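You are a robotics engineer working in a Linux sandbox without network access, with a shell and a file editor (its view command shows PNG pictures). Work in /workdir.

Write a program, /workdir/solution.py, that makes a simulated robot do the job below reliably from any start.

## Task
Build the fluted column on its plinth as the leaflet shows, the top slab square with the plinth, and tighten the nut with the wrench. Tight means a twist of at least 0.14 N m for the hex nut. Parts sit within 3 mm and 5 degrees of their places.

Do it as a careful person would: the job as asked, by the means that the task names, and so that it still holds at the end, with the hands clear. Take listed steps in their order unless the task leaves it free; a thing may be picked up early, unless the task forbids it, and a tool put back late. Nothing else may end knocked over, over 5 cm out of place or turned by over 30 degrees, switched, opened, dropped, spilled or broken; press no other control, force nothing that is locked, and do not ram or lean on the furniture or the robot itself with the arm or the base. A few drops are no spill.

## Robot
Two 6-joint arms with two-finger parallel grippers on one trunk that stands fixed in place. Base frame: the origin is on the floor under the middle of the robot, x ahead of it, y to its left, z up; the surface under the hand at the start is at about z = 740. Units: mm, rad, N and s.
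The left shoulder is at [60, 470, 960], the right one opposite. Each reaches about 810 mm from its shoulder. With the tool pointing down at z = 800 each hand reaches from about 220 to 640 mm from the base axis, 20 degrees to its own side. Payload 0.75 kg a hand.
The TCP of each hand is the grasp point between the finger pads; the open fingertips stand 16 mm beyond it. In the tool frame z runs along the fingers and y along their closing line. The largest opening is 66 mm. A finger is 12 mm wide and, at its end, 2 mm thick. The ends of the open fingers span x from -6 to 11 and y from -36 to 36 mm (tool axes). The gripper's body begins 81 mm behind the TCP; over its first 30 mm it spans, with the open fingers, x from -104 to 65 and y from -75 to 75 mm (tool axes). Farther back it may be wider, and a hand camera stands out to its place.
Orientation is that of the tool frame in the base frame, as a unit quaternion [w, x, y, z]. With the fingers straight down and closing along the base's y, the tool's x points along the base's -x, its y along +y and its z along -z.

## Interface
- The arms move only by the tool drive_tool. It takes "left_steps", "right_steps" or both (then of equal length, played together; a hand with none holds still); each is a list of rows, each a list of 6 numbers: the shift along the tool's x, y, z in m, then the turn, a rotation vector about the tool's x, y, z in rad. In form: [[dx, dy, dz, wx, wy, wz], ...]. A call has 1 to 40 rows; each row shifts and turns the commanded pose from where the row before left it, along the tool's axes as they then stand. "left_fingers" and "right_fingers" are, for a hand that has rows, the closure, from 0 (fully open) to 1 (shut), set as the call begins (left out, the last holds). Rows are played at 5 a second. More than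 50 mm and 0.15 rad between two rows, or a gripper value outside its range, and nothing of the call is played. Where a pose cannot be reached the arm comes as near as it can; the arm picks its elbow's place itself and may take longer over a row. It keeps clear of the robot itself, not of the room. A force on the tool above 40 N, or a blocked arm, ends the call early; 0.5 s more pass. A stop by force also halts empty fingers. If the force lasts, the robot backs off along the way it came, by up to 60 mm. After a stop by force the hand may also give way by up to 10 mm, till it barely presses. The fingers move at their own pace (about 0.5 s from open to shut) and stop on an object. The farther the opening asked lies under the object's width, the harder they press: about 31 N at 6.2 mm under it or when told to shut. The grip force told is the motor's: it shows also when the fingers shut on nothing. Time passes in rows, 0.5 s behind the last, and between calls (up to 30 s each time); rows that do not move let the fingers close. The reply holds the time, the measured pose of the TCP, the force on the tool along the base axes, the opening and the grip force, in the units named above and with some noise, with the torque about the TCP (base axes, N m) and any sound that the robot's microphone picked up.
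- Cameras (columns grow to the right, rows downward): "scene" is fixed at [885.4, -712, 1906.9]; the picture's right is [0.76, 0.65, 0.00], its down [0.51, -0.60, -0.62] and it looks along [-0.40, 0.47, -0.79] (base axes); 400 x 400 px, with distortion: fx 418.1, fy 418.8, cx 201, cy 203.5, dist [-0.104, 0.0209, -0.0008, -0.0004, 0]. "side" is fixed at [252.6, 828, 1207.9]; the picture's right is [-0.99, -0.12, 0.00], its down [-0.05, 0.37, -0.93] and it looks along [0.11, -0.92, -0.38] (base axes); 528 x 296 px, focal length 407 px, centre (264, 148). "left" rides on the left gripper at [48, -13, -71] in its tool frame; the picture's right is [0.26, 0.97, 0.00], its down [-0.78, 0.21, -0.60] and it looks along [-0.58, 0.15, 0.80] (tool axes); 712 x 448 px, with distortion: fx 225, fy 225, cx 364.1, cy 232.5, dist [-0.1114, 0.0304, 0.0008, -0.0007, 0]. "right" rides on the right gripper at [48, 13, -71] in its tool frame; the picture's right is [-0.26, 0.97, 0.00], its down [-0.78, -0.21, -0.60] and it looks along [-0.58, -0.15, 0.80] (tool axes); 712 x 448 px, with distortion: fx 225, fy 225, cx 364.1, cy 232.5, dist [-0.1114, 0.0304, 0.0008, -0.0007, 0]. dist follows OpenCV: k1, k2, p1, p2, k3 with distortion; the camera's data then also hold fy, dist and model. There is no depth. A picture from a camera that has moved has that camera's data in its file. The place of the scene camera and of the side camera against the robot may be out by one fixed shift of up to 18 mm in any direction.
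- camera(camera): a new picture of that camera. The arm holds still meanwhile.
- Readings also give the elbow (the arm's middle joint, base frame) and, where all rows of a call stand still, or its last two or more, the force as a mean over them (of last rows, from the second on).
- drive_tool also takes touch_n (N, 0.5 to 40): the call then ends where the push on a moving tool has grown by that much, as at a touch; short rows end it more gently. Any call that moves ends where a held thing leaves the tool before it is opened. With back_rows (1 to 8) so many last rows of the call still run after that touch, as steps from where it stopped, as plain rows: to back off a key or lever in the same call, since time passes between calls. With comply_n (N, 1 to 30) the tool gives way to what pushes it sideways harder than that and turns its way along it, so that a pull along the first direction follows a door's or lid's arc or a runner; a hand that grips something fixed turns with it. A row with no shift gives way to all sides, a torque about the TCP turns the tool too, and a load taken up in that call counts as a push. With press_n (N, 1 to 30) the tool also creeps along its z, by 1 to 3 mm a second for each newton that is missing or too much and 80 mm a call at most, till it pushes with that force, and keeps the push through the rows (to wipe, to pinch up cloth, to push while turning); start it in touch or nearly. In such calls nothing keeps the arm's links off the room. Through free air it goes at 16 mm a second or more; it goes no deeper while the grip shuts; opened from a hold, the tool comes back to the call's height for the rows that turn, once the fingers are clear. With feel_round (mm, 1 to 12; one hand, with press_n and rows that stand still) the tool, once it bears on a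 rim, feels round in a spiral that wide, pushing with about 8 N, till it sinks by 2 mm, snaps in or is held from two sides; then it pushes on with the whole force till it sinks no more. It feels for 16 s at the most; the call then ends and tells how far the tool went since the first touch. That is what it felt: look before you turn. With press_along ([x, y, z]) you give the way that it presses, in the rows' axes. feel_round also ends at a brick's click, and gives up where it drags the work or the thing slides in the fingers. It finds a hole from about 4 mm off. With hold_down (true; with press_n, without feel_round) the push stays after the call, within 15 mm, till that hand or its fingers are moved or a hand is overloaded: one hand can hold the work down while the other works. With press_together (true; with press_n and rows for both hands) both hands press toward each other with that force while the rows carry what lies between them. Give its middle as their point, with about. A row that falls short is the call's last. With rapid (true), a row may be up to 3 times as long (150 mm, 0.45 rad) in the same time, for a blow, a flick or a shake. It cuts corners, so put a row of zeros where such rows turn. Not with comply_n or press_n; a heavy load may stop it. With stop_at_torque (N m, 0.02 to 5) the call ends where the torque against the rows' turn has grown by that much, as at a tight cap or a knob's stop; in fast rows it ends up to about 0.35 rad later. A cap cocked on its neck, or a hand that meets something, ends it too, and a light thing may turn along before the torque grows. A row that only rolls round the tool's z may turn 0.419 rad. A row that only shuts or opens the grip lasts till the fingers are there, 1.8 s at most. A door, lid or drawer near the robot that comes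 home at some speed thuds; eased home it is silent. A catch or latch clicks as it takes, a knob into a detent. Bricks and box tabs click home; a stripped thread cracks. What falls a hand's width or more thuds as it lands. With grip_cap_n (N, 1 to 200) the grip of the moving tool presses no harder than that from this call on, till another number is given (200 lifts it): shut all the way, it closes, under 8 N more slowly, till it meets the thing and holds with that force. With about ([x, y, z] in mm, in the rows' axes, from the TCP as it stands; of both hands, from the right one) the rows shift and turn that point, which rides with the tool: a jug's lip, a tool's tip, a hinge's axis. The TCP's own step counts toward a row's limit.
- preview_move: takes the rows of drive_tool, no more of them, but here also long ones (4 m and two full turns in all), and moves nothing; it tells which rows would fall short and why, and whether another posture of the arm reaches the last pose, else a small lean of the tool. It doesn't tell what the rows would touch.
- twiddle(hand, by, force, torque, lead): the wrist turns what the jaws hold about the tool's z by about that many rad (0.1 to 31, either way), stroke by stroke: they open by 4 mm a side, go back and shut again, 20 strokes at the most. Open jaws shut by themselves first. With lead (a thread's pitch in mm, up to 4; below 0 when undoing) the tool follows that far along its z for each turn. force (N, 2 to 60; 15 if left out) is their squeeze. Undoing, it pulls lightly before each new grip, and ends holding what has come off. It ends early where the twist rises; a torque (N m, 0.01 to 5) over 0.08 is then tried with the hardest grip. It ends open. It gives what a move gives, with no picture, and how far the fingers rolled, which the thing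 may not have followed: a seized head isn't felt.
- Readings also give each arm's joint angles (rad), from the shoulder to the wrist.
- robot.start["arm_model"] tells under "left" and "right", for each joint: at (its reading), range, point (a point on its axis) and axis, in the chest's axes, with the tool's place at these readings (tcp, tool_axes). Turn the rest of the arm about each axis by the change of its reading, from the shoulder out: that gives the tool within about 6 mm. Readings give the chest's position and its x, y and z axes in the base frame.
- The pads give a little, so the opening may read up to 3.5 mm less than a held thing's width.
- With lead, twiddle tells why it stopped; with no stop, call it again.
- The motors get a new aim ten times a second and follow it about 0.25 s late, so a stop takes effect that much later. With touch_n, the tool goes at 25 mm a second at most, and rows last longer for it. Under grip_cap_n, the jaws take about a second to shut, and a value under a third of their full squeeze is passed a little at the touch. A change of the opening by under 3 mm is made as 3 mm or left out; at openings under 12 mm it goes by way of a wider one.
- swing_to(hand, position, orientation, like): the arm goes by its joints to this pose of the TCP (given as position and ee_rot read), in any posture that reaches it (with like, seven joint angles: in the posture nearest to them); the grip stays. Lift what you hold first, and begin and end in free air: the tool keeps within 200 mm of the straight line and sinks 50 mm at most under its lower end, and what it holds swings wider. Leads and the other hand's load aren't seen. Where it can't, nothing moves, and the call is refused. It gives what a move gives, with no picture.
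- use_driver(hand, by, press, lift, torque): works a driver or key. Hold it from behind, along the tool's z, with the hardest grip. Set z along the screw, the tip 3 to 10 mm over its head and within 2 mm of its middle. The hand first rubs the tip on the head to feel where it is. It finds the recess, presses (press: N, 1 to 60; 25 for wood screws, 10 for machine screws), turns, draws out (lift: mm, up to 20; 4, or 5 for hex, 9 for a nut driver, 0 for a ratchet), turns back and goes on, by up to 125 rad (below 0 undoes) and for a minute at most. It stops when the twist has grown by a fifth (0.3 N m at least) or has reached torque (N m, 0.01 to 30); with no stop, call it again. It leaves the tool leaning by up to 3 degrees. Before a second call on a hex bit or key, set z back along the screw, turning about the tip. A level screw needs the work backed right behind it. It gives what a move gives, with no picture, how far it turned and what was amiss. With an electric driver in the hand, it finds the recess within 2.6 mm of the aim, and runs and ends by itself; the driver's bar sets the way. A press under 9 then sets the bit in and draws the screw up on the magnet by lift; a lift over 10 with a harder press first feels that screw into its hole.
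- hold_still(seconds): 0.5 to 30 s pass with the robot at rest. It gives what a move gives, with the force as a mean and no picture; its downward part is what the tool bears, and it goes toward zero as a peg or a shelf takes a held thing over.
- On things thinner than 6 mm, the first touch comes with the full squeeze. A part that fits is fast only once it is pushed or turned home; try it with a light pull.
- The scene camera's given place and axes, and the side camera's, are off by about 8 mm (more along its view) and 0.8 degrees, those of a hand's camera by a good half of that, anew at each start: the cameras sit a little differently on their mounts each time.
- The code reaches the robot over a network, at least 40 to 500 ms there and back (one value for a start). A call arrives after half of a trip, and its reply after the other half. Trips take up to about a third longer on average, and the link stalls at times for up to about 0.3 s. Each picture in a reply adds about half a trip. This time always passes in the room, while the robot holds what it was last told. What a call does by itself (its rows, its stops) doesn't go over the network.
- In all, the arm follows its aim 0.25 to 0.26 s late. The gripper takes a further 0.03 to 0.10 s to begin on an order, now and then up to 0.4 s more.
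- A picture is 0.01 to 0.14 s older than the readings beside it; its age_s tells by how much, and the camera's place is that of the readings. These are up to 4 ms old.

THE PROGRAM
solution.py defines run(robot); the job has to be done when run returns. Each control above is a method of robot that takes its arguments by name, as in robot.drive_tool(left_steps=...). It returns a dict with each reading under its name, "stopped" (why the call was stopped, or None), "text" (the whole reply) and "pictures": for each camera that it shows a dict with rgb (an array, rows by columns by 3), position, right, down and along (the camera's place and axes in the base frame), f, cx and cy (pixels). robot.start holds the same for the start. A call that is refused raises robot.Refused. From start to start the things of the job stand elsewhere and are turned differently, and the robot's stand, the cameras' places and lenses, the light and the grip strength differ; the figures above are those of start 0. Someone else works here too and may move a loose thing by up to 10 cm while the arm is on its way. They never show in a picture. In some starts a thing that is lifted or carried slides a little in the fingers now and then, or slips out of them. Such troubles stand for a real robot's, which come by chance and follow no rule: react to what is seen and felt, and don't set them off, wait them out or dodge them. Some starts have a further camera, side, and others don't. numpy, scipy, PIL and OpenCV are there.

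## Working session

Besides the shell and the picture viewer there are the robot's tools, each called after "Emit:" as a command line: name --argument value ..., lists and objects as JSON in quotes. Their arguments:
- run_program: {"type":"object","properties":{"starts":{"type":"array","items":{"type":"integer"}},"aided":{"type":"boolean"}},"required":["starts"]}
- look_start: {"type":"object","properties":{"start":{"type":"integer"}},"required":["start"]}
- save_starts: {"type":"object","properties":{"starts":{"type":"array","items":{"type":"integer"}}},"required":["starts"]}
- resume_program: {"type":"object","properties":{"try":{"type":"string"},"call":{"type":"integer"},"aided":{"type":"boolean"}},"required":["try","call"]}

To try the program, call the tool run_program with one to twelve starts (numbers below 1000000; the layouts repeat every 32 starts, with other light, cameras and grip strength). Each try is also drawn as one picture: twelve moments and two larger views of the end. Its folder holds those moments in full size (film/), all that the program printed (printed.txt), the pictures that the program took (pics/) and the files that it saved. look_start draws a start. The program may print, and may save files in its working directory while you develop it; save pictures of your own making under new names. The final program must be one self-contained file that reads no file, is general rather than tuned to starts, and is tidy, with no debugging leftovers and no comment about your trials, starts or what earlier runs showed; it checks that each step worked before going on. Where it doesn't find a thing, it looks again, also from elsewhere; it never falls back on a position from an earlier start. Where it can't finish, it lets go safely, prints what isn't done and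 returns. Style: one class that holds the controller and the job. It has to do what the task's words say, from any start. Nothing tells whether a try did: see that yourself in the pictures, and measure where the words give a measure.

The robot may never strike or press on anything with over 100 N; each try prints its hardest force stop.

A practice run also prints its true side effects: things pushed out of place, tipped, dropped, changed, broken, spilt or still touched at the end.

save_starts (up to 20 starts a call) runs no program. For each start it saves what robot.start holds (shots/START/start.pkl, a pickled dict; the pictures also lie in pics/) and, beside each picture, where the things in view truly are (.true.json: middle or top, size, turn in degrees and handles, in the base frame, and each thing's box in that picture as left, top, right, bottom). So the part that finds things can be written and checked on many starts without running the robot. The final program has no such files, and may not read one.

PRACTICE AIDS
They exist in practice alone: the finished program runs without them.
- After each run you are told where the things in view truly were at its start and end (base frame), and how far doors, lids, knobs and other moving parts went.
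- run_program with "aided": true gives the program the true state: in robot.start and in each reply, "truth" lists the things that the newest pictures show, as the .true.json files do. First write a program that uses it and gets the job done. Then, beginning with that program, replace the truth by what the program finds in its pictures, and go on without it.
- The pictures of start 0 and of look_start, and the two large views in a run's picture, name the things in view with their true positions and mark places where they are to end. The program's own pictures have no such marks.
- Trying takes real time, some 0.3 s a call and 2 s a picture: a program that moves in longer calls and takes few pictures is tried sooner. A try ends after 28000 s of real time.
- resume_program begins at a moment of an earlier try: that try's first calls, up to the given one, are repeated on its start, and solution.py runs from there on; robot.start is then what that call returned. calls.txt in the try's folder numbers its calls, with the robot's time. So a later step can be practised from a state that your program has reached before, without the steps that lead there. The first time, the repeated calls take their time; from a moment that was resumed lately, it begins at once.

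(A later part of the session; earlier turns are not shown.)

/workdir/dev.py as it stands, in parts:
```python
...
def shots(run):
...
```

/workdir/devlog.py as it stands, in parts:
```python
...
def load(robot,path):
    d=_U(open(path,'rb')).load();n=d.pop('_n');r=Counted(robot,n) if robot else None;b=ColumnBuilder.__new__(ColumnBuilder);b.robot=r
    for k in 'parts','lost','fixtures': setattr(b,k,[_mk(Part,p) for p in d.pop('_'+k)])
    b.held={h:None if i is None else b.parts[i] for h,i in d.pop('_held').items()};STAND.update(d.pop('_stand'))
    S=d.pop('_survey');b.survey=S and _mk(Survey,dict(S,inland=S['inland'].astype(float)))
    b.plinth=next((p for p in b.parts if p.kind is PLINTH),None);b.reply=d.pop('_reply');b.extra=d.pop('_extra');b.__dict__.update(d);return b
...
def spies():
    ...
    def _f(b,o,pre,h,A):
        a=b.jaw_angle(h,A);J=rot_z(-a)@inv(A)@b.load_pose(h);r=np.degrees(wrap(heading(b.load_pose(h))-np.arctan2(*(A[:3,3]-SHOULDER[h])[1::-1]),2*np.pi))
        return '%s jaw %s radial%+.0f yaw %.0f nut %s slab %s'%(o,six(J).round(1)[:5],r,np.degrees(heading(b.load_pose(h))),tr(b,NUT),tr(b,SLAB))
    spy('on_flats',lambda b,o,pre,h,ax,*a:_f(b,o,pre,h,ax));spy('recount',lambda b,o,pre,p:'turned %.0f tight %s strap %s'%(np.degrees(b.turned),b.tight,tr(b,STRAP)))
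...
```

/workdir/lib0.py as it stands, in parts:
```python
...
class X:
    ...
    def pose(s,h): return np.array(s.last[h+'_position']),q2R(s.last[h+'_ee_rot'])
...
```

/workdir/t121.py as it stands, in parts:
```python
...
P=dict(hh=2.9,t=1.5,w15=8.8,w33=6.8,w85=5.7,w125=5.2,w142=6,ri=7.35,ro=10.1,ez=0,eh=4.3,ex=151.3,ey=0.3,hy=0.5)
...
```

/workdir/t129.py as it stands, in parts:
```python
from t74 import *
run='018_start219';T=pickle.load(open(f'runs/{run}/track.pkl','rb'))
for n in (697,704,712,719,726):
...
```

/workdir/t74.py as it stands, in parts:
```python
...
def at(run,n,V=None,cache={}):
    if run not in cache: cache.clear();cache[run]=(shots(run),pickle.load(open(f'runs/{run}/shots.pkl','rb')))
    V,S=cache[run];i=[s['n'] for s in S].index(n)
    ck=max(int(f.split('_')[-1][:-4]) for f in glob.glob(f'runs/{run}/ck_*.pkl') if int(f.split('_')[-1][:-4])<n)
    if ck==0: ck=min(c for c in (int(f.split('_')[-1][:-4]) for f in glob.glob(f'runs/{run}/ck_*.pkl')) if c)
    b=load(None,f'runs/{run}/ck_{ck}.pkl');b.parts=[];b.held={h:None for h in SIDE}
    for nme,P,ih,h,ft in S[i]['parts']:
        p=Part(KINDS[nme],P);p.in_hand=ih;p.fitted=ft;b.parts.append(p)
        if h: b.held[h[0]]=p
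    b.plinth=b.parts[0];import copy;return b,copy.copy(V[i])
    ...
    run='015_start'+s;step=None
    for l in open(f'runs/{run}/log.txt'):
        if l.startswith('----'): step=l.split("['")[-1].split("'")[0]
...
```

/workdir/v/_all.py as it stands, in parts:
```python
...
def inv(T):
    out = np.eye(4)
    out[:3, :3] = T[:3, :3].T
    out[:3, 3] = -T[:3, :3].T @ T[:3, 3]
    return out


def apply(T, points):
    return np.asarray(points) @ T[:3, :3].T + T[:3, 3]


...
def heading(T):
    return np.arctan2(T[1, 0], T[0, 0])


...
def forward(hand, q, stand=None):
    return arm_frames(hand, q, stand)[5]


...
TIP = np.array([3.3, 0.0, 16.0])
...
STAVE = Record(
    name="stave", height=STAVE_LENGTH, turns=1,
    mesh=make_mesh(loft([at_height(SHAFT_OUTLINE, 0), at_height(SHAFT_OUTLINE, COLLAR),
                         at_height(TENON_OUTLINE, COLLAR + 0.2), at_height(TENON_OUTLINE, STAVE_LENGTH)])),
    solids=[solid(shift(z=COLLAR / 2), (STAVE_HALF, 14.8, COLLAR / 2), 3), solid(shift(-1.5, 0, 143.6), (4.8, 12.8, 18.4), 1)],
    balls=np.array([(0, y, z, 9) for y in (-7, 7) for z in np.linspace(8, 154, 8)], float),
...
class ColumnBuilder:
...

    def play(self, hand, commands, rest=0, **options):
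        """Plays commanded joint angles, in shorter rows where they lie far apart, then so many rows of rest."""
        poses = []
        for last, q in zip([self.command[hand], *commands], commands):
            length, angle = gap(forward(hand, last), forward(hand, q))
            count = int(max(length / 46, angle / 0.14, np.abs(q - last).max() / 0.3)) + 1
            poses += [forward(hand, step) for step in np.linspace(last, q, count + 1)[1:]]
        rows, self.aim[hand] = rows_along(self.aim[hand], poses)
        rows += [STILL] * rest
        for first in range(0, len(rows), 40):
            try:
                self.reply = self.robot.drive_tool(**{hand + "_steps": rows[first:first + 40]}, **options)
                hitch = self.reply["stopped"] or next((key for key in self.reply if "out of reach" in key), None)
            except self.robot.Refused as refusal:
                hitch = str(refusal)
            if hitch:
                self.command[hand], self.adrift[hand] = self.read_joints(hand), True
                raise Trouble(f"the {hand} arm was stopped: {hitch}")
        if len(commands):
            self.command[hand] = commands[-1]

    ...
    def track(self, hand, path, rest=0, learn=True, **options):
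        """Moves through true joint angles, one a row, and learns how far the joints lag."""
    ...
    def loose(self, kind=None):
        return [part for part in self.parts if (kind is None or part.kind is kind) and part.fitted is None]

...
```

```bash
cd /workdir && cat > t130.py <<'EOF'
from t74 import *
def ev(run,n0,n1):
    print('==',run);T=pickle.load(open(f'runs/{run}/track.pkl','rb'));S=pickle.load(open(f'runs/{run}/shots.pkl','rb'))
    for l in open(f'runs/{run}/log.txt'):
        w=l.split()
        if w and w[0].isdigit() and n0<=int(w[0])<=n1: print('  ',re.sub(' +',' ',l.strip())[:130])
    ns=[s['n'] for s in S if n0<=s['n']<=n1];b,v=at(run,ns[-1]);h=v.hand
    tool=v.tools[h];p=min(b.loose(STAVE),key=lambda p:np.linalg.norm(apply(p.pose,(0,0,152))-apply(tool,TIP)))
    t=min([t for t in v.truth if 'stave' in t['name']],key=lambda t:np.linalg.norm(t['centre']-apply(p.pose,(0,0,81))))
    print('   stave',p.pose[:3,3].round(1),'yaw %.0f'%np.degrees(heading(p.pose)),'true',t['centre'],t['yaw'],t['tilt'],'G',(apply(b.G,t['centre'])-t['centre']).round(1))
    for t in T:
        if n0<=t['n']<=n1 and t['hand']==h:
            q=t['q']+b.errors[h][:6];P=inv(p.pose)@forward(h,q)
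            print('     ',t['n'],len(t['commands']),'tip',apply(P,TIP).round(1),'z',P[:3,2].round(2),'y',P[:3,1].round(2),'w',t['w'],'q',np.degrees(q).round(0))
    return ns
for a in sys.argv[1:]:
    s,n0,n1=a.split(':');ev('018_start'+s,int(n0),int(n1))
EOF
grep -B4 "between the fingers" runs/018_start223/log.txt | head -5 | cut -c1-100;  grep -B4 "between the fingers" runs/018_start205/log.txt | head -5| cut -c1-100; python3 t130.py 223:284:297 205:259:272 196:243:254 210:366:378
```

```text
 283   450s let_go  off [ 0.6  3.6  1.  -0.1 -0.2  0.2] TRUE [ 35.   3. 109.] r35.1 az5 yaw 3.0 tilt
----  283   450s cpu 36  next: ['fit the stave']
 289   471s check   stave score 0.53 n315 moved [-3.7 -0.5  0.3 -0.  -0.  -1.4]
 291   472s check   stave score 0.56 n662 moved [-0.3 -0.1 -0.8 -0.  -0.   0.4]
Looking again, because the stave is not between the fingers.
 259   445s let_go  off [-0.4 -0.3  0.   0.2  0.1 -1.1] TRUE [  0. -36. 109.] r36.0 az-90 yaw -90.0 
----  259   445s cpu 31  next: ['fit the stave']
 265   462s check   stave score 0.54 n309 moved [-2.3  0.8 -0.1  0.  -0.  -0.8]
 267   464s check   stave score 0.57 n655 moved [-0.4  0.1 -0.8  0.  -0.  -0.3]
Looking again, because the stave is not between the fingers.
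== 018_start223
   289 471s check stave score 0.53 n315 moved [-3.7 -0.5 0.3 -0. -0. -1.4]
   291 472s check stave score 0.56 n662 moved [-0.3 -0.1 -0.8 -0. -0. 0.4]
   stave [648.2 179.5 742.2] yaw -5 true [646.0, 176.0, 821.0] -4.0 0 G [4.9 3.  1.4]
      286 0 tip [-138.1 -109.5  216.5] z [ 0.07 -0.76 -0.65] y [1.   0.09 0.  ] w 44.6 q [ 27.  31.  75.  52.  58. -85.]
      288 31 tip [-33.1   0.7  94.1] z [ 0.94  0.02 -0.35] y [-0.03  1.   -0.  ] w 44.6 q [  38.   43.   95. -123.   39.  143.]
      290 4 tip [-15.3   1.8  85.6] z [ 0.94  0.01 -0.35] y [-0.01  1.   -0.  ] w 44.6 q [  36.   46.   91. -125.   37.  144.]
      292 6 tip [ 1.8  2.3 78.7] z [ 0.94  0.01 -0.35] y [-0.02  1.   -0.  ] w 44.6 q [  35.   49.   87. -123.   36.  141.]
      293 1 tip [ 2.9  0.8 78.6] z [ 0.94  0.01 -0.35] y [-0.01  1.    0.  ] w 44.6 q [  35.   49.   86. -124.   36.  142.]
      294 1 tip [ 3.4  0.4 79.5] z [ 0.94  0.01 -0.34] y [-0.01  1.   -0.  ] w 44.6 q [  35.   49.   86. -124.   36.  142.]
      295 0 tip [ 3.8  0.  80.7] z [ 0.94  0.   -0.34] y [-0.01  1.   -0.  ] w 0.0 q [  35.   49.   86. -124.   36.  142.]
      296 8 tip [-33.8   2.1  90.5] z [ 0.93  0.03 -0.36] y [-0.03  1.   -0.  ] w 0.0 q [  38.   44.   95. -122.   39.  143.]
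== 018_start205
   259 445s let_go off [-0.4 -0.3 0. 0.2 0.1 -1.1] TRUE [ 0. -36. 109.] r36.0 az-90 yaw -90.0 tilt 0
   265 462s check stave score 0.54 n309 moved [-2.3 0.8 -0.1 0. -0. -0.8]
   267 464s check stave score 0.57 n655 moved [-0.4 0.1 -0.8 0. -0. -0.3]
   stave [643.4 228.9 737.8] yaw -11 true [645.0, 225.0, 821.0] -12.0 0 G [ 0.5  2.  -1.9]
      262 0 tip [-162.2 -256.5  224.7] z [ 0.75  0.13 -0.64] y [-0.18  0.98 -0.  ] w 44.5 q [ 65.  33.  71. -52.  61.  85.]
      264 20 tip [-34.4  -1.3  96.4] z [ 0.94  0.01 -0.34] y [-0.01  1.    0.01] w 44.5 q [  29.   38.  107. -150.   38.  162.]
      266 4 tip [-15.2   0.9  86.2] z [ 0.94  0.01 -0.35] y [-0.01  1.    0.  ] w 44.5 q [  28.   42.  102. -152.   36.  162.]
      268 6 tip [ 2.6 -0.1 79.5] z [ 0.94 -0.01 -0.34] y [ 0.01  1.   -0.  ] w 44.5 q [  27.   45.   97. -153.   34.  163.]
      269 0 tip [ 3.2  0.9 79.1] z [ 0.94 -0.01 -0.35] y [ 0.01  1.   -0.  ] w 0.0 q [  27.   45.   97. -154.   34.  163.]
      270 9 tip [-35.4  -1.5  93.7] z [ 0.93  0.02 -0.35] y [-0.01  1.    0.01] w 0.0 q [  29.   38.  107. -149.   37.  161.]
      272 26 tip [-368.9  103.7  344.9] z [ 0.25 -0.   -0.97] y [0.05 1.   0.01] w 0.0 q [ 16. -30. 111.  -1.  84.   2.]
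== 018_start196
   248 402s check stave score 0.64 n143 moved [ 0.6 -0.4 0.5 -0. 0. 1. ]
   250 404s check stave score 0.64 n310 moved [ 0.2 -0.8 0.5 -0. 0. -0.2]
   stave [414.4 336.4 739.5] yaw -4 true [418.0, 340.0, 821.0] -4.0 0 G [-3.3 -2.8 -1.7]
      245 0 tip [  91.  -319.3  191.4] z [ 0.34 -0.61 -0.71] y [ 0.38  0.78 -0.49] w 22.4 q [42. 31. 79. 31. 32.  1.]
      247 20 tip [ -2.9 -31.2 187.6] z [ 0.02  0.76 -0.65] y [-1.    0.02 -0.01] w 22.4 q [ 44.  29.  86. -37.  99. 135.]
      249 5 tip [ -0.8 -14.9 168. ] z [ 0.01  0.76 -0.65] y [-1.    0.01 -0.01] w 22.4 q [ 42.  29.  89. -37.  96. 136.]
      251 6 tip [ -0.4  -2.3 160.2] z [ 0.01  0.76 -0.65] y [-1.    0.   -0.01] w 22.4 q [ 41.  29.  92. -38.  94. 137.]
      252 1 tip [ -0.6  -1.5 156.3] z [ 0.    0.77 -0.64] y [-1.  0.  0.] w 22.4 q [ 41.  29.  92. -38.  94. 137.]
      253 0 tip [ -0.3  -1.2 156. ] z [ 0.    0.77 -0.64] y [-1.    0.01 -0.  ] w 8.4 q [ 41.  29.  92. -38.  94. 137.]
== 018_start210
   367 606s check stave score 0.61 n138 moved [ 1.2 3.2 -0.1 -0.1 -0.7 0.7]
   369 608s check stave score 0.76 n277 moved [-1.2 -0.8 2.6 -2. 0.3 4.4]
   376 618s take stave right w9.6 lean -30 cost 3.8 width 8.3 at [ 365. -195. 743.]
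   stave [ 366.3 -194.   740.7] yaw -2 true [359.0, -191.0, 821.0] 2.0 0 G [ 4.7 -2.   0. ]
      366 13 tip [  0.4 -24.8 190.5] z [-0.    0.49 -0.87] y [-1.    0.02  0.01] w 22.0 q [ 23.   1. 117.  37.  52. -85.]
      368 5 tip [ -1.7  -9.3 170.1] z [ 0.    0.5  -0.87] y [-1. -0. -0.] w 22.0 q [ 26.   4. 118.  39.  48. -87.]
      370 6 tip [ -2.5   2.8 155.8] z [-0.04  0.46 -0.88] y [-1.   -0.08  0.01] w 22.0 q [ 28.   8. 115.  37.  49. -88.]
      371 1 tip [ -1.5   4.6 159. ] z [-0.04  0.47 -0.88] y [-1.   -0.08  0.  ] w 22.0 q [ 28.   8. 115.  37.  49. -88.]
      372 1 tip [ -0.6   5.7 158.2] z [-0.04  0.47 -0.88] y [-1.   -0.08  0.  ] w 22.0 q [ 28.   8. 115.  38.  49. -88.]
      373 1 tip [ -1.7   5.2 159. ] z [-0.04  0.48 -0.88] y [-1.   -0.08  0.01] w 22.0 q [ 28.   8. 115.  38.  49. -88.]
      374 1 tip [ -2.6   3.3 155.4] z [-0.05  0.47 -0.88] y [-1.   -0.07  0.01] w 22.0 q [ 28.   8. 115.  38.  49. -88.]
      375 0 tip [ -2.8   3.  155. ] z [-0.05  0.47 -0.88] y [-1.   -0.07  0.02] w 8.3 q [ 28.   8. 115.  38.  49. -88.]
      376 5 tip [ -1.5   3.  180.5] z [-0.04  0.46 -0.89] y [-1.   -0.06  0.01] w 8.3 q [ 28.   5. 113.  35.  53. -83.]
```

```bash
cd /workdir && wc -l src/*.py && cat src/70_job.py src/80_run.py
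```

```text
   304 src/10_geom.py
    39 src/15_hand.py
   208 src/20_plan.py
   211 src/25_mesh.py
   170 src/30_parts.py
   143 src/40_find.py
   416 src/50_ctrl.py
   154 src/55_stock.py
   388 src/60_carry.py
   329 src/70_job.py
    85 src/80_run.py
  2447 total

    # ------------------------------------------------------------ the steps of the job

    def on_plinth(self, z):
        return self.plinth.pose @ shift(z=z)

    def off_axis(self, pose):
        return np.linalg.norm((pose[:3, 3] - self.plinth.pose[:3, 3])[:2])

    def seats(self, kind):
        """The empty places in the column for parts of this kind."""
        place = SEATS[kind.name][0]
        if kind is not STAVE:
            return alike(kind, self.plinth.pose @ place)
        slots = [self.plinth.pose @ rot_z(k * np.pi / 4) @ place for k in range(8)]
        return [slot for slot in slots if all(gap(part.fitted, slot)[0] > 8 for part in self.column())]

    def note_if_seated(self, part):
        """Counts a part as fitted if it was seen in a place of its kind; the nut may be anywhere down the thread."""
        for seat in self.seats(part.kind):
            if part.kind is NUT:
                seat = seat @ shift(z=np.clip(part.pose[2, 3] - seat[2, 3], STRAP_TOP - ROD_TOP + 4.7, 0))
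            off = inv(seat) @ part.pose
            if (np.abs([*off[:3, 3], *np.degrees([np.arccos(min(off[2, 2], 1)), heading(off)])]) < SEATS[part.kind.name][1]).all():
                part.fitted, part.pose = seat, seat @ rot_z(heading(off) * (part.kind is not STAVE))
                return

    def askew(self, kind):
        """The poses in which a top ring may hang on the tenons: caught on one of them, or with its low side down along the shaft."""
        if kind not in TOP_RINGS:
            return []
        room = (TENON_TOP - SEATS[kind.name][0][2, 3]) / (2 * kind.inner)
        hanging = [shift(0.5 - kind.inner, 0, -1.85 * kind.inner * np.sin(tilt)) @ rot_y(-tilt) @ shift(kind.inner) for tilt in (0.62 * room, room)]
        hanging += [shift(-out, 0, -down) @ rot_y(-deg(tilt)) for out, down, tilt in ((10, 14, 37), (17, 19, 50)) if kind is NECK_RING]
        return [self.on_plinth(TENON_TOP) @ rot_z(way) @ pose for way in deg(np.arange(0, 360, 30)) for pose in hanging]

    def seat(self, hand, seat):
        """Lets the load go over its place and looks whether it has come to rest there; if it seems not, also from the side."""
        part = self.held[hand]
        mesh, mishaps = part.kind.mesh, self.askew(part.kind)
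        self.let_go(hand, seat, mishaps)
        self.note_if_seated(part)
        if part.fitted is None:
            views = self.look_round(apply(seat, (0, 0, part.kind.height)), 110 + mesh.radius, 2, (15, 45))
            fit = best_fit(mesh, [seat, part.pose] + mishaps, [self.aligned(view) for view in views], AT_REST, self.blockers([part]))
            if fit.score < SEEN:
                raise Trouble(f"the {part.kind.name} did not stay where it was put")
            part.pose = fit.pose
            self.note_if_seated(part)

    def fit_base_ring(self):
        """Hooks the ring's far side behind the plinth's step, draws it snug and lets the near side down."""
        part = self.loose(BASE_RING)[0]
        heights = (32, 32, 7, 3) if self.off_axis(part.pose) < 25 else (205, 32, 110, 7, 3)
        carry = self.bring(part, [([seat @ shift(z=z) for z in heights], 0) for seat in self.seats(BASE_RING)])
        hand, seat = carry.hand, carry.way[-1] @ shift(z=-3)
        self.guide(hand, [seat @ shift(z=9)], [1.5, 1.5, 1.5, 1, 1, 5], tries=2)
        self.gauge(hand)
        drop = max(STEP_TOP - PLINTH_TOP + 0.3 - self.fingertip_level(hand), 1)
        above, hooked, snug, down = (seat @ shift(BASE_RING.inner + x, 0, z) @ rot_y(-deg(tilt)) @ shift(-BASE_RING.inner)
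                                     for x, z, tilt in ((-1.2, 9.5, 3), (-1.2, 6.5, 3.3), (1.2, 5.5, 3), (1.0, drop, 1.2)))
        self.guide(hand, [above], [0.7, 0.4, 1.0, 0.7, 0.7, 5], speed=2)
        self.guide(hand, [hooked, snug, down], [1.0, 0.7, 1.2, 1.2, 1.2, 5], speed=1.5, tries=3, touching=True)
        self.seat(hand, seat)

    def fingertip_level(self, hand):
        """The height of the fingertips' lower corner in the load's own axes."""
        return apply(inv(self.held[hand].in_hand), TIP + [[TIP_HALF, 0, 0], [-TIP_HALF, 0, 0]])[:, 2].min()

    def fit_stave(self):
        """Stands the next stave in a slot: of all pairings of staves with slots, a pair that is easy now."""
        for part in self.loose():
            if part.kind is not STAVE and self.setbacks < 2 and self.hemmed_in_later(part):
                self.bring(part, [])
        staves, slots = self.loose(STAVE), self.seats(STAVE)
        astray = [part for part in staves if self.off_axis(part.pose) < 65]
        if astray:
            staves, slots = astray[:1], [min(slots, key=lambda slot: gap(slot, astray[0].pose)[0])]
        ways = [[([slot @ shift(22, 0, 34)] * 2 + [slot @ shift(-0.8, 0, 22), slot @ shift(-0.7, 0, drop)], extra)
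                 for drop, extra in ((3, 0), (10, 1))] for slot in slots]
        puts = [self.puts(staves[0], way, ignoring=staves) for way in ways]
        ideal = np.array([carry_costs(self.takes(part, ignoring=staves), puts) for part in staves])
        puts = [self.puts(Part(STAVE, None), way) for way in ways]
        present = np.array([carry_costs(self.takes(part), puts) for part in staves])
        urgent = np.array([self.hemmed_in_later(part) for part in staves])[:, None]
        i, j = min(zip(*linear_sum_assignment(ideal + 0.3 * present)), key=lambda pair: (present - 0.5 * ideal - 12 * urgent)[pair])
        carry = self.bring(staves[i], ways[j])
        hand, way = carry.hand, carry.way
        self.guide(hand, [way[2] @ shift(6)], [2, 1.0, 1.5, 0.6, 0.8, 2], tries=3)
        for inward in 0, 0.7, 1.3, 0.3:
            self.guide(hand, [way[2] @ shift(-inward)], [0.7, 0.7, 1.4, 0.4, 0.5, 1.2], speed=3, tries=6, touching=True)
            self.guide(hand, [way[3] @ shift(-inward)], [1.5, 0.8, 1.8, 0.5, 0.6, 1.5], speed=3, tries=4, touching=True)
            self.gauge(hand)
            if (inv(slots[j]) @ self.load_pose(hand))[2, 3] < 13.5:
                return self.seat(hand, slots[j])
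            self.guide(hand, [way[2] @ shift(2, 0, 3)], [2, 2, 2, 1, 1, 3], speed=3, tries=0)
            if self.watcher:
                self.gauge(hand)
            else:
                self.watch(hand, [way[3], way[2]], (25, 55))
        raise Trouble("the stave does not go into its slot")

    def fit_top_ring(self, kind):
        """Slips a ring over the tenons like a lid, the side away from the fingers first, and lets it slide home.

        If it is caught on a tenon, that side goes first the next time."""
        stages, rise = dipping(kind), shift(z=TENON_TOP - SEATS[kind.name][0][2, 3])
        way = [shift(z=20) @ stages[0], *stages, *dipping(kind, mirrored=True)[2:-2], shift(z=1.5)]
        carry = self.bring(self.loose(kind)[0], [([seat @ rise @ step for step in way], 0)
                                                 for seat in self.seats(kind)[::max(kind.turns // 8, 1)]])
        hand, top = carry.hand, carry.way[-1] @ shift(z=-1.5)
        home = shift(0.6 if kind is SLAB else 3, 0, -6.3) @ rot_y(-deg(3))
        self.watch(hand, carry.way[1:], (18, 45))
        for attempt in range(6):
            self.guide(hand, [top @ stages[1]], [1.2, 0.6, 1.2, 0.7, 1, 2], speed=2.5, tries=5, touching=True)
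            self.guide(hand, [top @ step for step in stages[2:] + [home]], [1.2, 1.5, 1.0, 1.5, 1.5, 2], speed=1.5, tries=2, touching=True)
            self.gauge(hand)
            rim = apply(inv(top) @ self.load_pose(hand), at_height(circle(kind.inner), 0))
            if rim[:, 2].max() < -2.0:
                return self.seat(hand, top @ inv(rise))
            self.guide(hand, [top @ shift(z=6) @ stages[-1], top @ stages[0]], [3, 3, 3, 2, 2, 3], speed=3, tries=0)
            self.gauge(hand)
            stages = dipping(kind, mirrored=rim[rim[:, 2].argmax(), 1] < 0)
        raise Trouble(f"the {kind.name} does not go over the tenons")

    def thread_on(self, hand, top, depth):
        """Lowers the load's hole over the rod's tip by so much, feeling round if it lands on the tip; top is its pose there."""
        feeling = [shift(x, y, -2.0) for x, y in [(0, 0), *circle(1.6, 10), (1.6, 0), (0, 0)]]
        for attempt in range(4):
            self.guide(hand, [top @ shift(z=2.5)], [0.4, 0.4, 0.9, 0.8, 0.8, 2], speed=4)
            for steps in [], feeling:
                self.guide(hand, [top @ step for step in steps + [shift(z=-depth)]], [1, 1, 1, 1, 1, 2], speed=1.5, tries=0, touching=True)
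                self.gauge(hand)
                if (inv(top) @ self.load_pose(hand))[2, 3] < -depth / 2:
                    return
            self.guide(hand, [top @ shift(z=6)], [2, 2, 2, 2, 2, 3], speed=3, tries=0)
            self.gauge(hand)
        raise Trouble(f"the {self.held[hand].kind.name} does not go onto the rod")

    def fit_strap(self):
        part = self.loose(STRAP)[0]
        heights = (26, 26, 8, 1) if self.off_axis(part.pose) < 8 else (32, 23, 8, 1)
        carry = self.bring(part, [([seat @ shift(z=z) for z in heights], 0) for seat in self.seats(STRAP)])
        seat = carry.way[-1] @ shift(z=-1)
        self.watch(carry.hand, [carry.way[1], seat, seat @ shift(z=ROD_TOP - SLAB_TOP)], (12, 40))
        self.thread_on(carry.hand, seat @ shift(z=ROD_TOP - SLAB_TOP), 5.5)
        self.guide(carry.hand, [seat @ shift(z=1.5)], [1.5, 1.5, 1.2, 1.5, 1.5, 0.8], speed=2.5, tries=4, touching=True)
        self.seat(carry.hand, seat)

    def start_nut(self):
        """Sets the nut on the rod's thread and gives it its first turn."""
        part, tops = self.loose(NUT)[0], [self.on_plinth(ROD_TOP) @ rot_z(yaw) for yaw in deg(np.arange(0, 360, 15))]
        ways = [([top @ shift(z=20), top @ shift(z=7)] + [top @ shift(z=-4) @ rot_z(-a) for a in deg(np.arange(0, sweep + 1, 30))], extra)
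                for top in tops for sweep, extra in ((120, 0), (60, 1.5))]
        carry = self.bring(part, ways)
        hand, sweep = carry.hand, deg(30) * (len(carry.way) - 3)
        self.watch(hand, carry.way[1:], (12, 40))
        self.thread_on(hand, carry.way[2] @ shift(z=4), 4.7)
        seat = carry.way[2] @ shift(z=-0.7)
        with suppress(Trouble):
            self.swivel(hand, self.local @ seat, inv(part.in_hand), 0, -sweep, PITCH * sweep / (2 * np.pi))
        self.seat(hand, seat @ rot_z(-sweep))

    def nut_on_rod(self):
        return next(part for part in self.column() if part.kind is NUT)

    def spot_nut(self, nut, view):
        """Finds the nut's height and turn on the rod; returns how far (rad) it is turned from where it was thought."""
        self.local = self.sight(view)
        view.move(inv(self.local))
        fit = best_fit(NUT.mesh, [nut.pose @ rot_z(a) for a in deg([0, 20, -20])], [view], [0.7, 0.7, 1.5, 0.03, 0.03, 0.2],
                       self.blockers([nut]))
        if fit.score < 0.3:
            raise Trouble("the nut is not to be seen on the rod")
        off = wrap(heading(inv(nut.pose) @ fit.pose), np.pi / 3)
        nut.pose = self.on_plinth(fit.pose[2, 3] - self.plinth.pose[2, 3]) @ rot_z(heading(inv(self.plinth.pose) @ nut.pose) + off)
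        nut.fitted = nut.pose
        return off

    def plan_strokes(self, nut):
        """The hand and grasp, the nut's pose at the start of a stroke, and the widest sweep that is easy."""
        solids, best = self.standing([nut], sunk=4), None
        for sweep, hand, pose in itertools.product(deg([180, 120, 60]), SIDE, alike(NUT, nut.pose)):
            station = Station(hand, NUT, [pose @ rot_z(-a) for a in np.linspace(sweep + 0.05, -0.15, 9)], solids, 8, self.whim(NUT))
            for k in np.argsort(station.bound):
                rest = NUT.grasps[k].cost + 10 / sweep
                if station.bound[k] + rest < (best.cost if best else np.inf) and np.isfinite(station.cost(k)):
                    best = Record(cost=station.bound[k] + rest, hand=hand, grasp=NUT.grasps[k], start=pose, sweep=sweep)
        if not best:
            raise Trouble("no hand can turn the nut")
        return best

    def spin(self, hand, axis, hold, start, stop):
        """Grips the nut lightly, turns it from one angle toward the other and lets go; returns the angle reached."""
        T = axis @ rot_z(start) @ hold
        self.slide(hand, T, speed=3, rest=1, learn=False)
        self.settle(hand, T, shift(*TIP), [1.5, 1.2, 1.1, 2, 2, 3], tries=2, learn=False)
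        try:
            self.fingers(hand, 0, rest=2, grip_cap_n=LIGHT_GRIP)
            self.swivel(hand, axis, hold, start, stop, PITCH * (start - stop) / (2 * np.pi))
        except Trouble:
            stop = (start + stop) / 2 + heading(rot_z(-(start + stop) / 2) @ inv(axis) @ self.tool(hand) @ inv(hold))
        with suppress(Trouble):
            self.fingers(hand, NUT_CLEAR, grip_cap_n=200)
        if self.width(hand) < NUT_CLEAR - 6:
            self.fingers(hand, NUT_CLEAR, rest=3, grip_cap_n=200)
        return stop

    def run_nut_down(self):
        """Spins the nut down to the strap.  The last strokes are odd twelfths of a turn, so its flats show if it stays behind."""
        nut = self.nut_on_rod()
        plan, twelfth = self.plan_strokes(nut), deg(30)
        hand, tool = plan.hand, plan.grasp.tool
        nut.pose = plan.start
        self.park(OTHER[hand])
        self.fingers(hand, NUT_CLEAR)
        self.travel(hand, inverse(hand, nut.pose @ shift(z=16) @ tool))
        self.slide(hand, nut.pose @ shift(z=4) @ tool, rest=2)
        self.spot_nut(nut, self.picture(hand))
        heights, stalls = [nut.pose[2, 3] - self.on_plinth(STRAP_TOP)[2, 3]], 0
        while stalls < 2:
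            left = heights[-1]
            if len(heights) > 100 or (len(heights) > 20 and left > 1.5 and heights[-20] - left < 0.8):
                raise Trouble("the nut does not run down")
            level = shift(z=self.on_plinth(STRAP_TOP + left)[2, 3] - plan.start[2, 3]) @ plan.start
            start, stop = wrap(heading(inv(level) @ nut.pose) + twelfth / 2, 2 * twelfth) - twelfth / 2, -plan.sweep
            if left < 0.5 + plan.sweep / 4 or (len(heights) > 10 and heights[-10] - left < 0.3):
                stop = start - twelfth * (3 if start - stop > 2.8 * twelfth and not stalls else 1)
            stop = self.spin(hand, self.local @ level, shift(z=-np.clip(left - 1.2, -0.4, 2)) @ tool, start, stop)
            sunk, anew = PITCH * (start - stop) / (2 * np.pi), wrap(stop + twelfth / 2, 2 * twelfth) - twelfth / 2
            with suppress(Trouble):
                self.swivel(hand, self.local @ level @ shift(z=2.5 - sunk), tool, stop, anew, -1.0, deg(7.8), rest=2)
            self.trail[hand] = [shift(z=25) @ self.tool(hand)]
            nut.pose = level @ shift(z=-sunk) @ rot_z(anew)
            behind = self.spot_nut(nut, self.picture(hand))
            heights.append(0.7 * (left - sunk) + 0.3 * (nut.pose[2, 3] - self.on_plinth(STRAP_TOP)[2, 3]))
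            stalls = stalls + 1 if abs(behind) > deg(11) and left < 1.5 else 0
        self.withdraw(hand)
        self.snug, self.turned = True, 0.0

    def twist_felt(self, hand):
        """The clockwise twist (N m) on the load, from the last joint's torque and from how far that joint trails."""
        axis, trailing = self.tool(hand)[:3, 2], SIDE[hand] * (self.read_joints(hand) - self.command[hand])[5]
        return ((ROLL_STIFFNESS * trailing - axis @ self.reply[hand + "_wrist_torque"]) / 2 - ROLL_FRICTION) / abs(axis[2])

    def jaw_angle(self, hand, axis):
        return heading(inv(axis) @ self.load_pose(hand))

    def on_flats(self, hand, axis, within=2.5):
        """Looks whether the spanner's jaw is round the nut, to within about so many mm."""
        self.gauge(hand)
        along, across, above = (rot_z(-self.jaw_angle(hand, axis)) @ inv(axis) @ self.load_pose(hand))[:3, 3]
        return along > -within - 1 and abs(across) < within and above < 1.8 + within / 2

    def set_spanner(self, hand, jaw):
        """Slides the jaw onto the nut's flats, rocking it if it sticks; False if it does not get there."""
        self.guide(hand, [jaw @ shift(-17)], [1.5, 1.0, 1.2, 1, 0.7, 1], speed=2.5, tries=3)
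        self.gauge(hand)
        self.guide(hand, [jaw @ shift(-15)], [1.5, 0.5, 0.7, 1, 0.7, 0.8], speed=2.5, tries=6)
        for rocking in [0], [-5, 5, 0], [-10, 10, -5, 0]:
            self.guide(hand, [jaw @ rot_z(deg(angle)) @ shift(0.5) for angle in rocking], [1.2, 1.2, 1.2, 1, 1, 1],
                       speed=2, tries=1, touching=True)
            if self.on_flats(hand, jaw):
                return True
        return False

    def pull_spanner(self, hand, axis, stop):
        """Turns the spanner toward this angle bit by bit, until the nut is tight or the jaw is no longer round it."""
        nut, angle = self.nut_on_rod(), self.jaw_angle(hand, axis)
        for bit in range(14):
            step = min(np.clip(TIGHT_TURN + deg(4) - self.turned, deg(9), deg(18)), angle - stop)
            if self.tight or step < deg(6):
                return
            with suppress(Trouble):
                self.swivel(hand, self.local @ axis, shift(0.5) @ inv(self.held[hand].in_hand), angle, angle - step, step=deg(2.2), rest=2)
            twist, seated = self.twist_felt(hand), self.on_flats(hand, axis, 4.0)
            before, angle = angle, self.jaw_angle(hand, axis)
            nut.pose = nut.fitted = axis @ rot_z(angle + PLAY - FLATS) @ shift(z=-JAW_RISE)
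            self.turned += before - angle - PLAY * (bit == 0)
            if not seated:
                return
            self.tight = twist > (TIGHT if self.turned > TIGHT_TURN else 3 * TIGHT)
            if before - angle < deg(2):
                return

    def recount(self, nut):
        """Lets the watching hand look whether the nut stands as the spanner should have left it."""
        reckoned = nut.pose
        with suppress(Trouble):
            behind = self.spot_nut(nut, self.picture(self.watcher))
            if abs(behind) > deg(12):
                reckoned, self.turned = reckoned @ rot_z(behind), max(self.turned - behind % deg(60), 0)
        nut.pose = nut.fitted = reckoned

    def strokes(self, nut):
        """Ways for the spanner onto the nut and round it.  It goes on most readily in line with the arm, which gives sideways."""
        for hand, k, lost, sweep in itertools.product(SIDE, range(6), deg([0, 15, 30, 45]), deg([105, 75])):
            jaw = self.on_plinth(STRAP_TOP + JAW_RISE) @ rot_z(heading(inv(self.plinth.pose) @ nut.pose) + FLATS + k * np.pi / 3)
            askew = np.arccos(np.clip(jaw[:2, 0] @ unit((jaw[:3, 3] - SHOULDER[hand])[:2]), -1, 1))
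            first = jaw @ rot_z(lost)
            yield ([first @ shift(z=20) @ BESIDE, first @ BESIDE]
                   + [first @ rot_z(-angle) @ shift(x) for angle in np.linspace(0, sweep, 4) for x in (-20, 0)],
                   (askew / deg(35)) ** 2 + (deg(105) - sweep + lost) / deg(45), hand)

    def tighten(self):
        """Sets the spanner on the nut's flats and turns it, stroke by stroke, until the nut is tight."""
        nut, part = self.nut_on_rod(), self.loose(SPANNER)[0]
        carry = self.bring(part, list(self.strokes(nut)))
        hand, first = carry.hand, carry.way[3]
        last, angle = heading(inv(first) @ carry.way[-1]), 0.0
        self.watch(hand, carry.way[1:], (28, 55))
        for stroke in range(8):
            start = 0.05 - (heading(inv(nut.pose) @ first) - FLATS + 0.05) % deg(60)
            if abs(start - angle) > 0.02:
                self.swivel(hand, self.local @ first, BESIDE @ inv(part.in_hand), angle, start, rest=2)
            try:
                if self.set_spanner(hand, first @ rot_z(start)):
                    self.pull_spanner(hand, first, last)
            finally:
                angle = self.jaw_angle(hand, first) + deg(4)
                jaw, tool = self.local @ first @ rot_z(angle), inv(part.in_hand)
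                self.withdraw(hand, jaw @ tool, jaw @ shift(-20) @ tool, jaw @ BESIDE @ tool, speed=3, rest=2)
            if self.watcher:
                self.recount(nut)
            if self.tight:
                self.withdraw(hand, shift(z=20) @ self.tool(hand))
                return self.unload(hand)
            self.gauge(hand)
        raise Trouble("the nut does not come tight")

    def return_spanner(self):
        carry = self.bring(self.loose(SPANNER)[0], [([shift(z=LIFT) @ self.spanner_home] * 2 + [self.spanner_home], 0)])
        self.lower(carry.hand, self.spanner_home)

    # ------------------------------------------------------------ the job as a whole

    def spanner_is_home(self):
        if self.spanner_home is None:
            return True
        return any(part.in_hand is None and np.less(gap(part.pose, self.spanner_home), (25, 0.2)).all() for part in self.loose(SPANNER))

    def steps_left(self):
        """What is still to do, in the leaflet's order: in words, the kind of thing that it takes, and how."""
        methods = {BASE_RING.name: self.fit_base_ring, STAVE.name: self.fit_stave, STRAP.name: self.fit_strap, NUT.name: self.start_nut}
        steps = [(f"fit the {kind.name}", kind, methods.get(kind.name, functools.partial(self.fit_top_ring, kind)))
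                 for kind in LEAFLET_ORDER[1:] for count in range(self.missing(kind) + len(self.loose(kind)))]
        steps += [("run the nut down", NUT, self.run_nut_down)] * (not self.snug)
        steps += [("tighten the nut", SPANNER, self.tighten)] * (not self.tight)
        return steps + [("put the spanner back", SPANNER, self.return_spanner)] * (not self.spanner_is_home())

    def free_hand(self, hand):
        """After a step went wrong: backs the hand out, sets down what it still holds, and parks it."""
        load = self.held[hand]
        if load:
            self.reply = self.robot.hold_still(seconds=1.0)
            if self.width(hand) < 4:
                load.pose, load.in_hand, self.held[hand] = self.tool(hand) @ load.in_hand, None, None
                self.parts.remove(load)
                self.lost.append(load)
        elif self.width(hand) >= 4 and self.reply[hand + "_finger_force"] > 2:
            self.fingers(hand, self.width(hand) + 12, rest=3, grip_cap_n=200)
        with suppress(Trouble):
            self.withdraw(hand)
        if self.held[hand]:
            with suppress(Trouble):
                self.unload(hand)
        self.park(hand)
        if self.held[hand]:
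            raise Trouble(f"the {load.kind.name} could not be set down")
        self.fingers(hand, OPEN, grip_cap_n=200)

    def free_hands(self):
        for hand in sorted(SIDE, key=lambda hand: self.tool(hand)[2, 3]):
            self.free_hand(hand)

    def advance(self):
        """Does the next step, looking over the table first if anything is in doubt."""
        if not self.calibrated:
            self.take_stock(self.calibrate())
        elif self.in_doubt:
            self.free_hands()
            self.take_stock(self.tour(scatter=1.0))
        self.in_doubt, before = False, self.steps_left()
        if not before:
            return
        words, kind, step = before[0]
        if not self.loose(kind) and step != self.run_nut_down:
            raise Trouble(f"no {kind.name} is to be seen")
        step()
        if [words for words, _, _ in self.steps_left()] == [words for words, _, _ in before]:
            self.setbacks += 1
            print(f"Could not {words} this time.")
        else:
            self.setbacks = 0

    def build(self):
        for attempt in range(MOST_STEPS):
            if not (self.steps_left() or self.in_doubt) or self.setbacks > MOST_SETBACKS or self.reply["t"] > MOST_SECONDS:
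                break
            try:
                self.advance()
            except Trouble as trouble:
                self.setbacks, self.in_doubt = self.setbacks + 1, True
                print(f"Looking again, because {trouble}.")
        for attempt in range(3):
            with suppress(Trouble):
                self.free_hands()
                break
        left = dict.fromkeys(words for words, _, _ in self.steps_left())
        print("Not done: " + ", ".join(left) + "." if left else "The column is built and its nut is tight.")


def run(robot):
    ColumnBuilder(robot).build()
```

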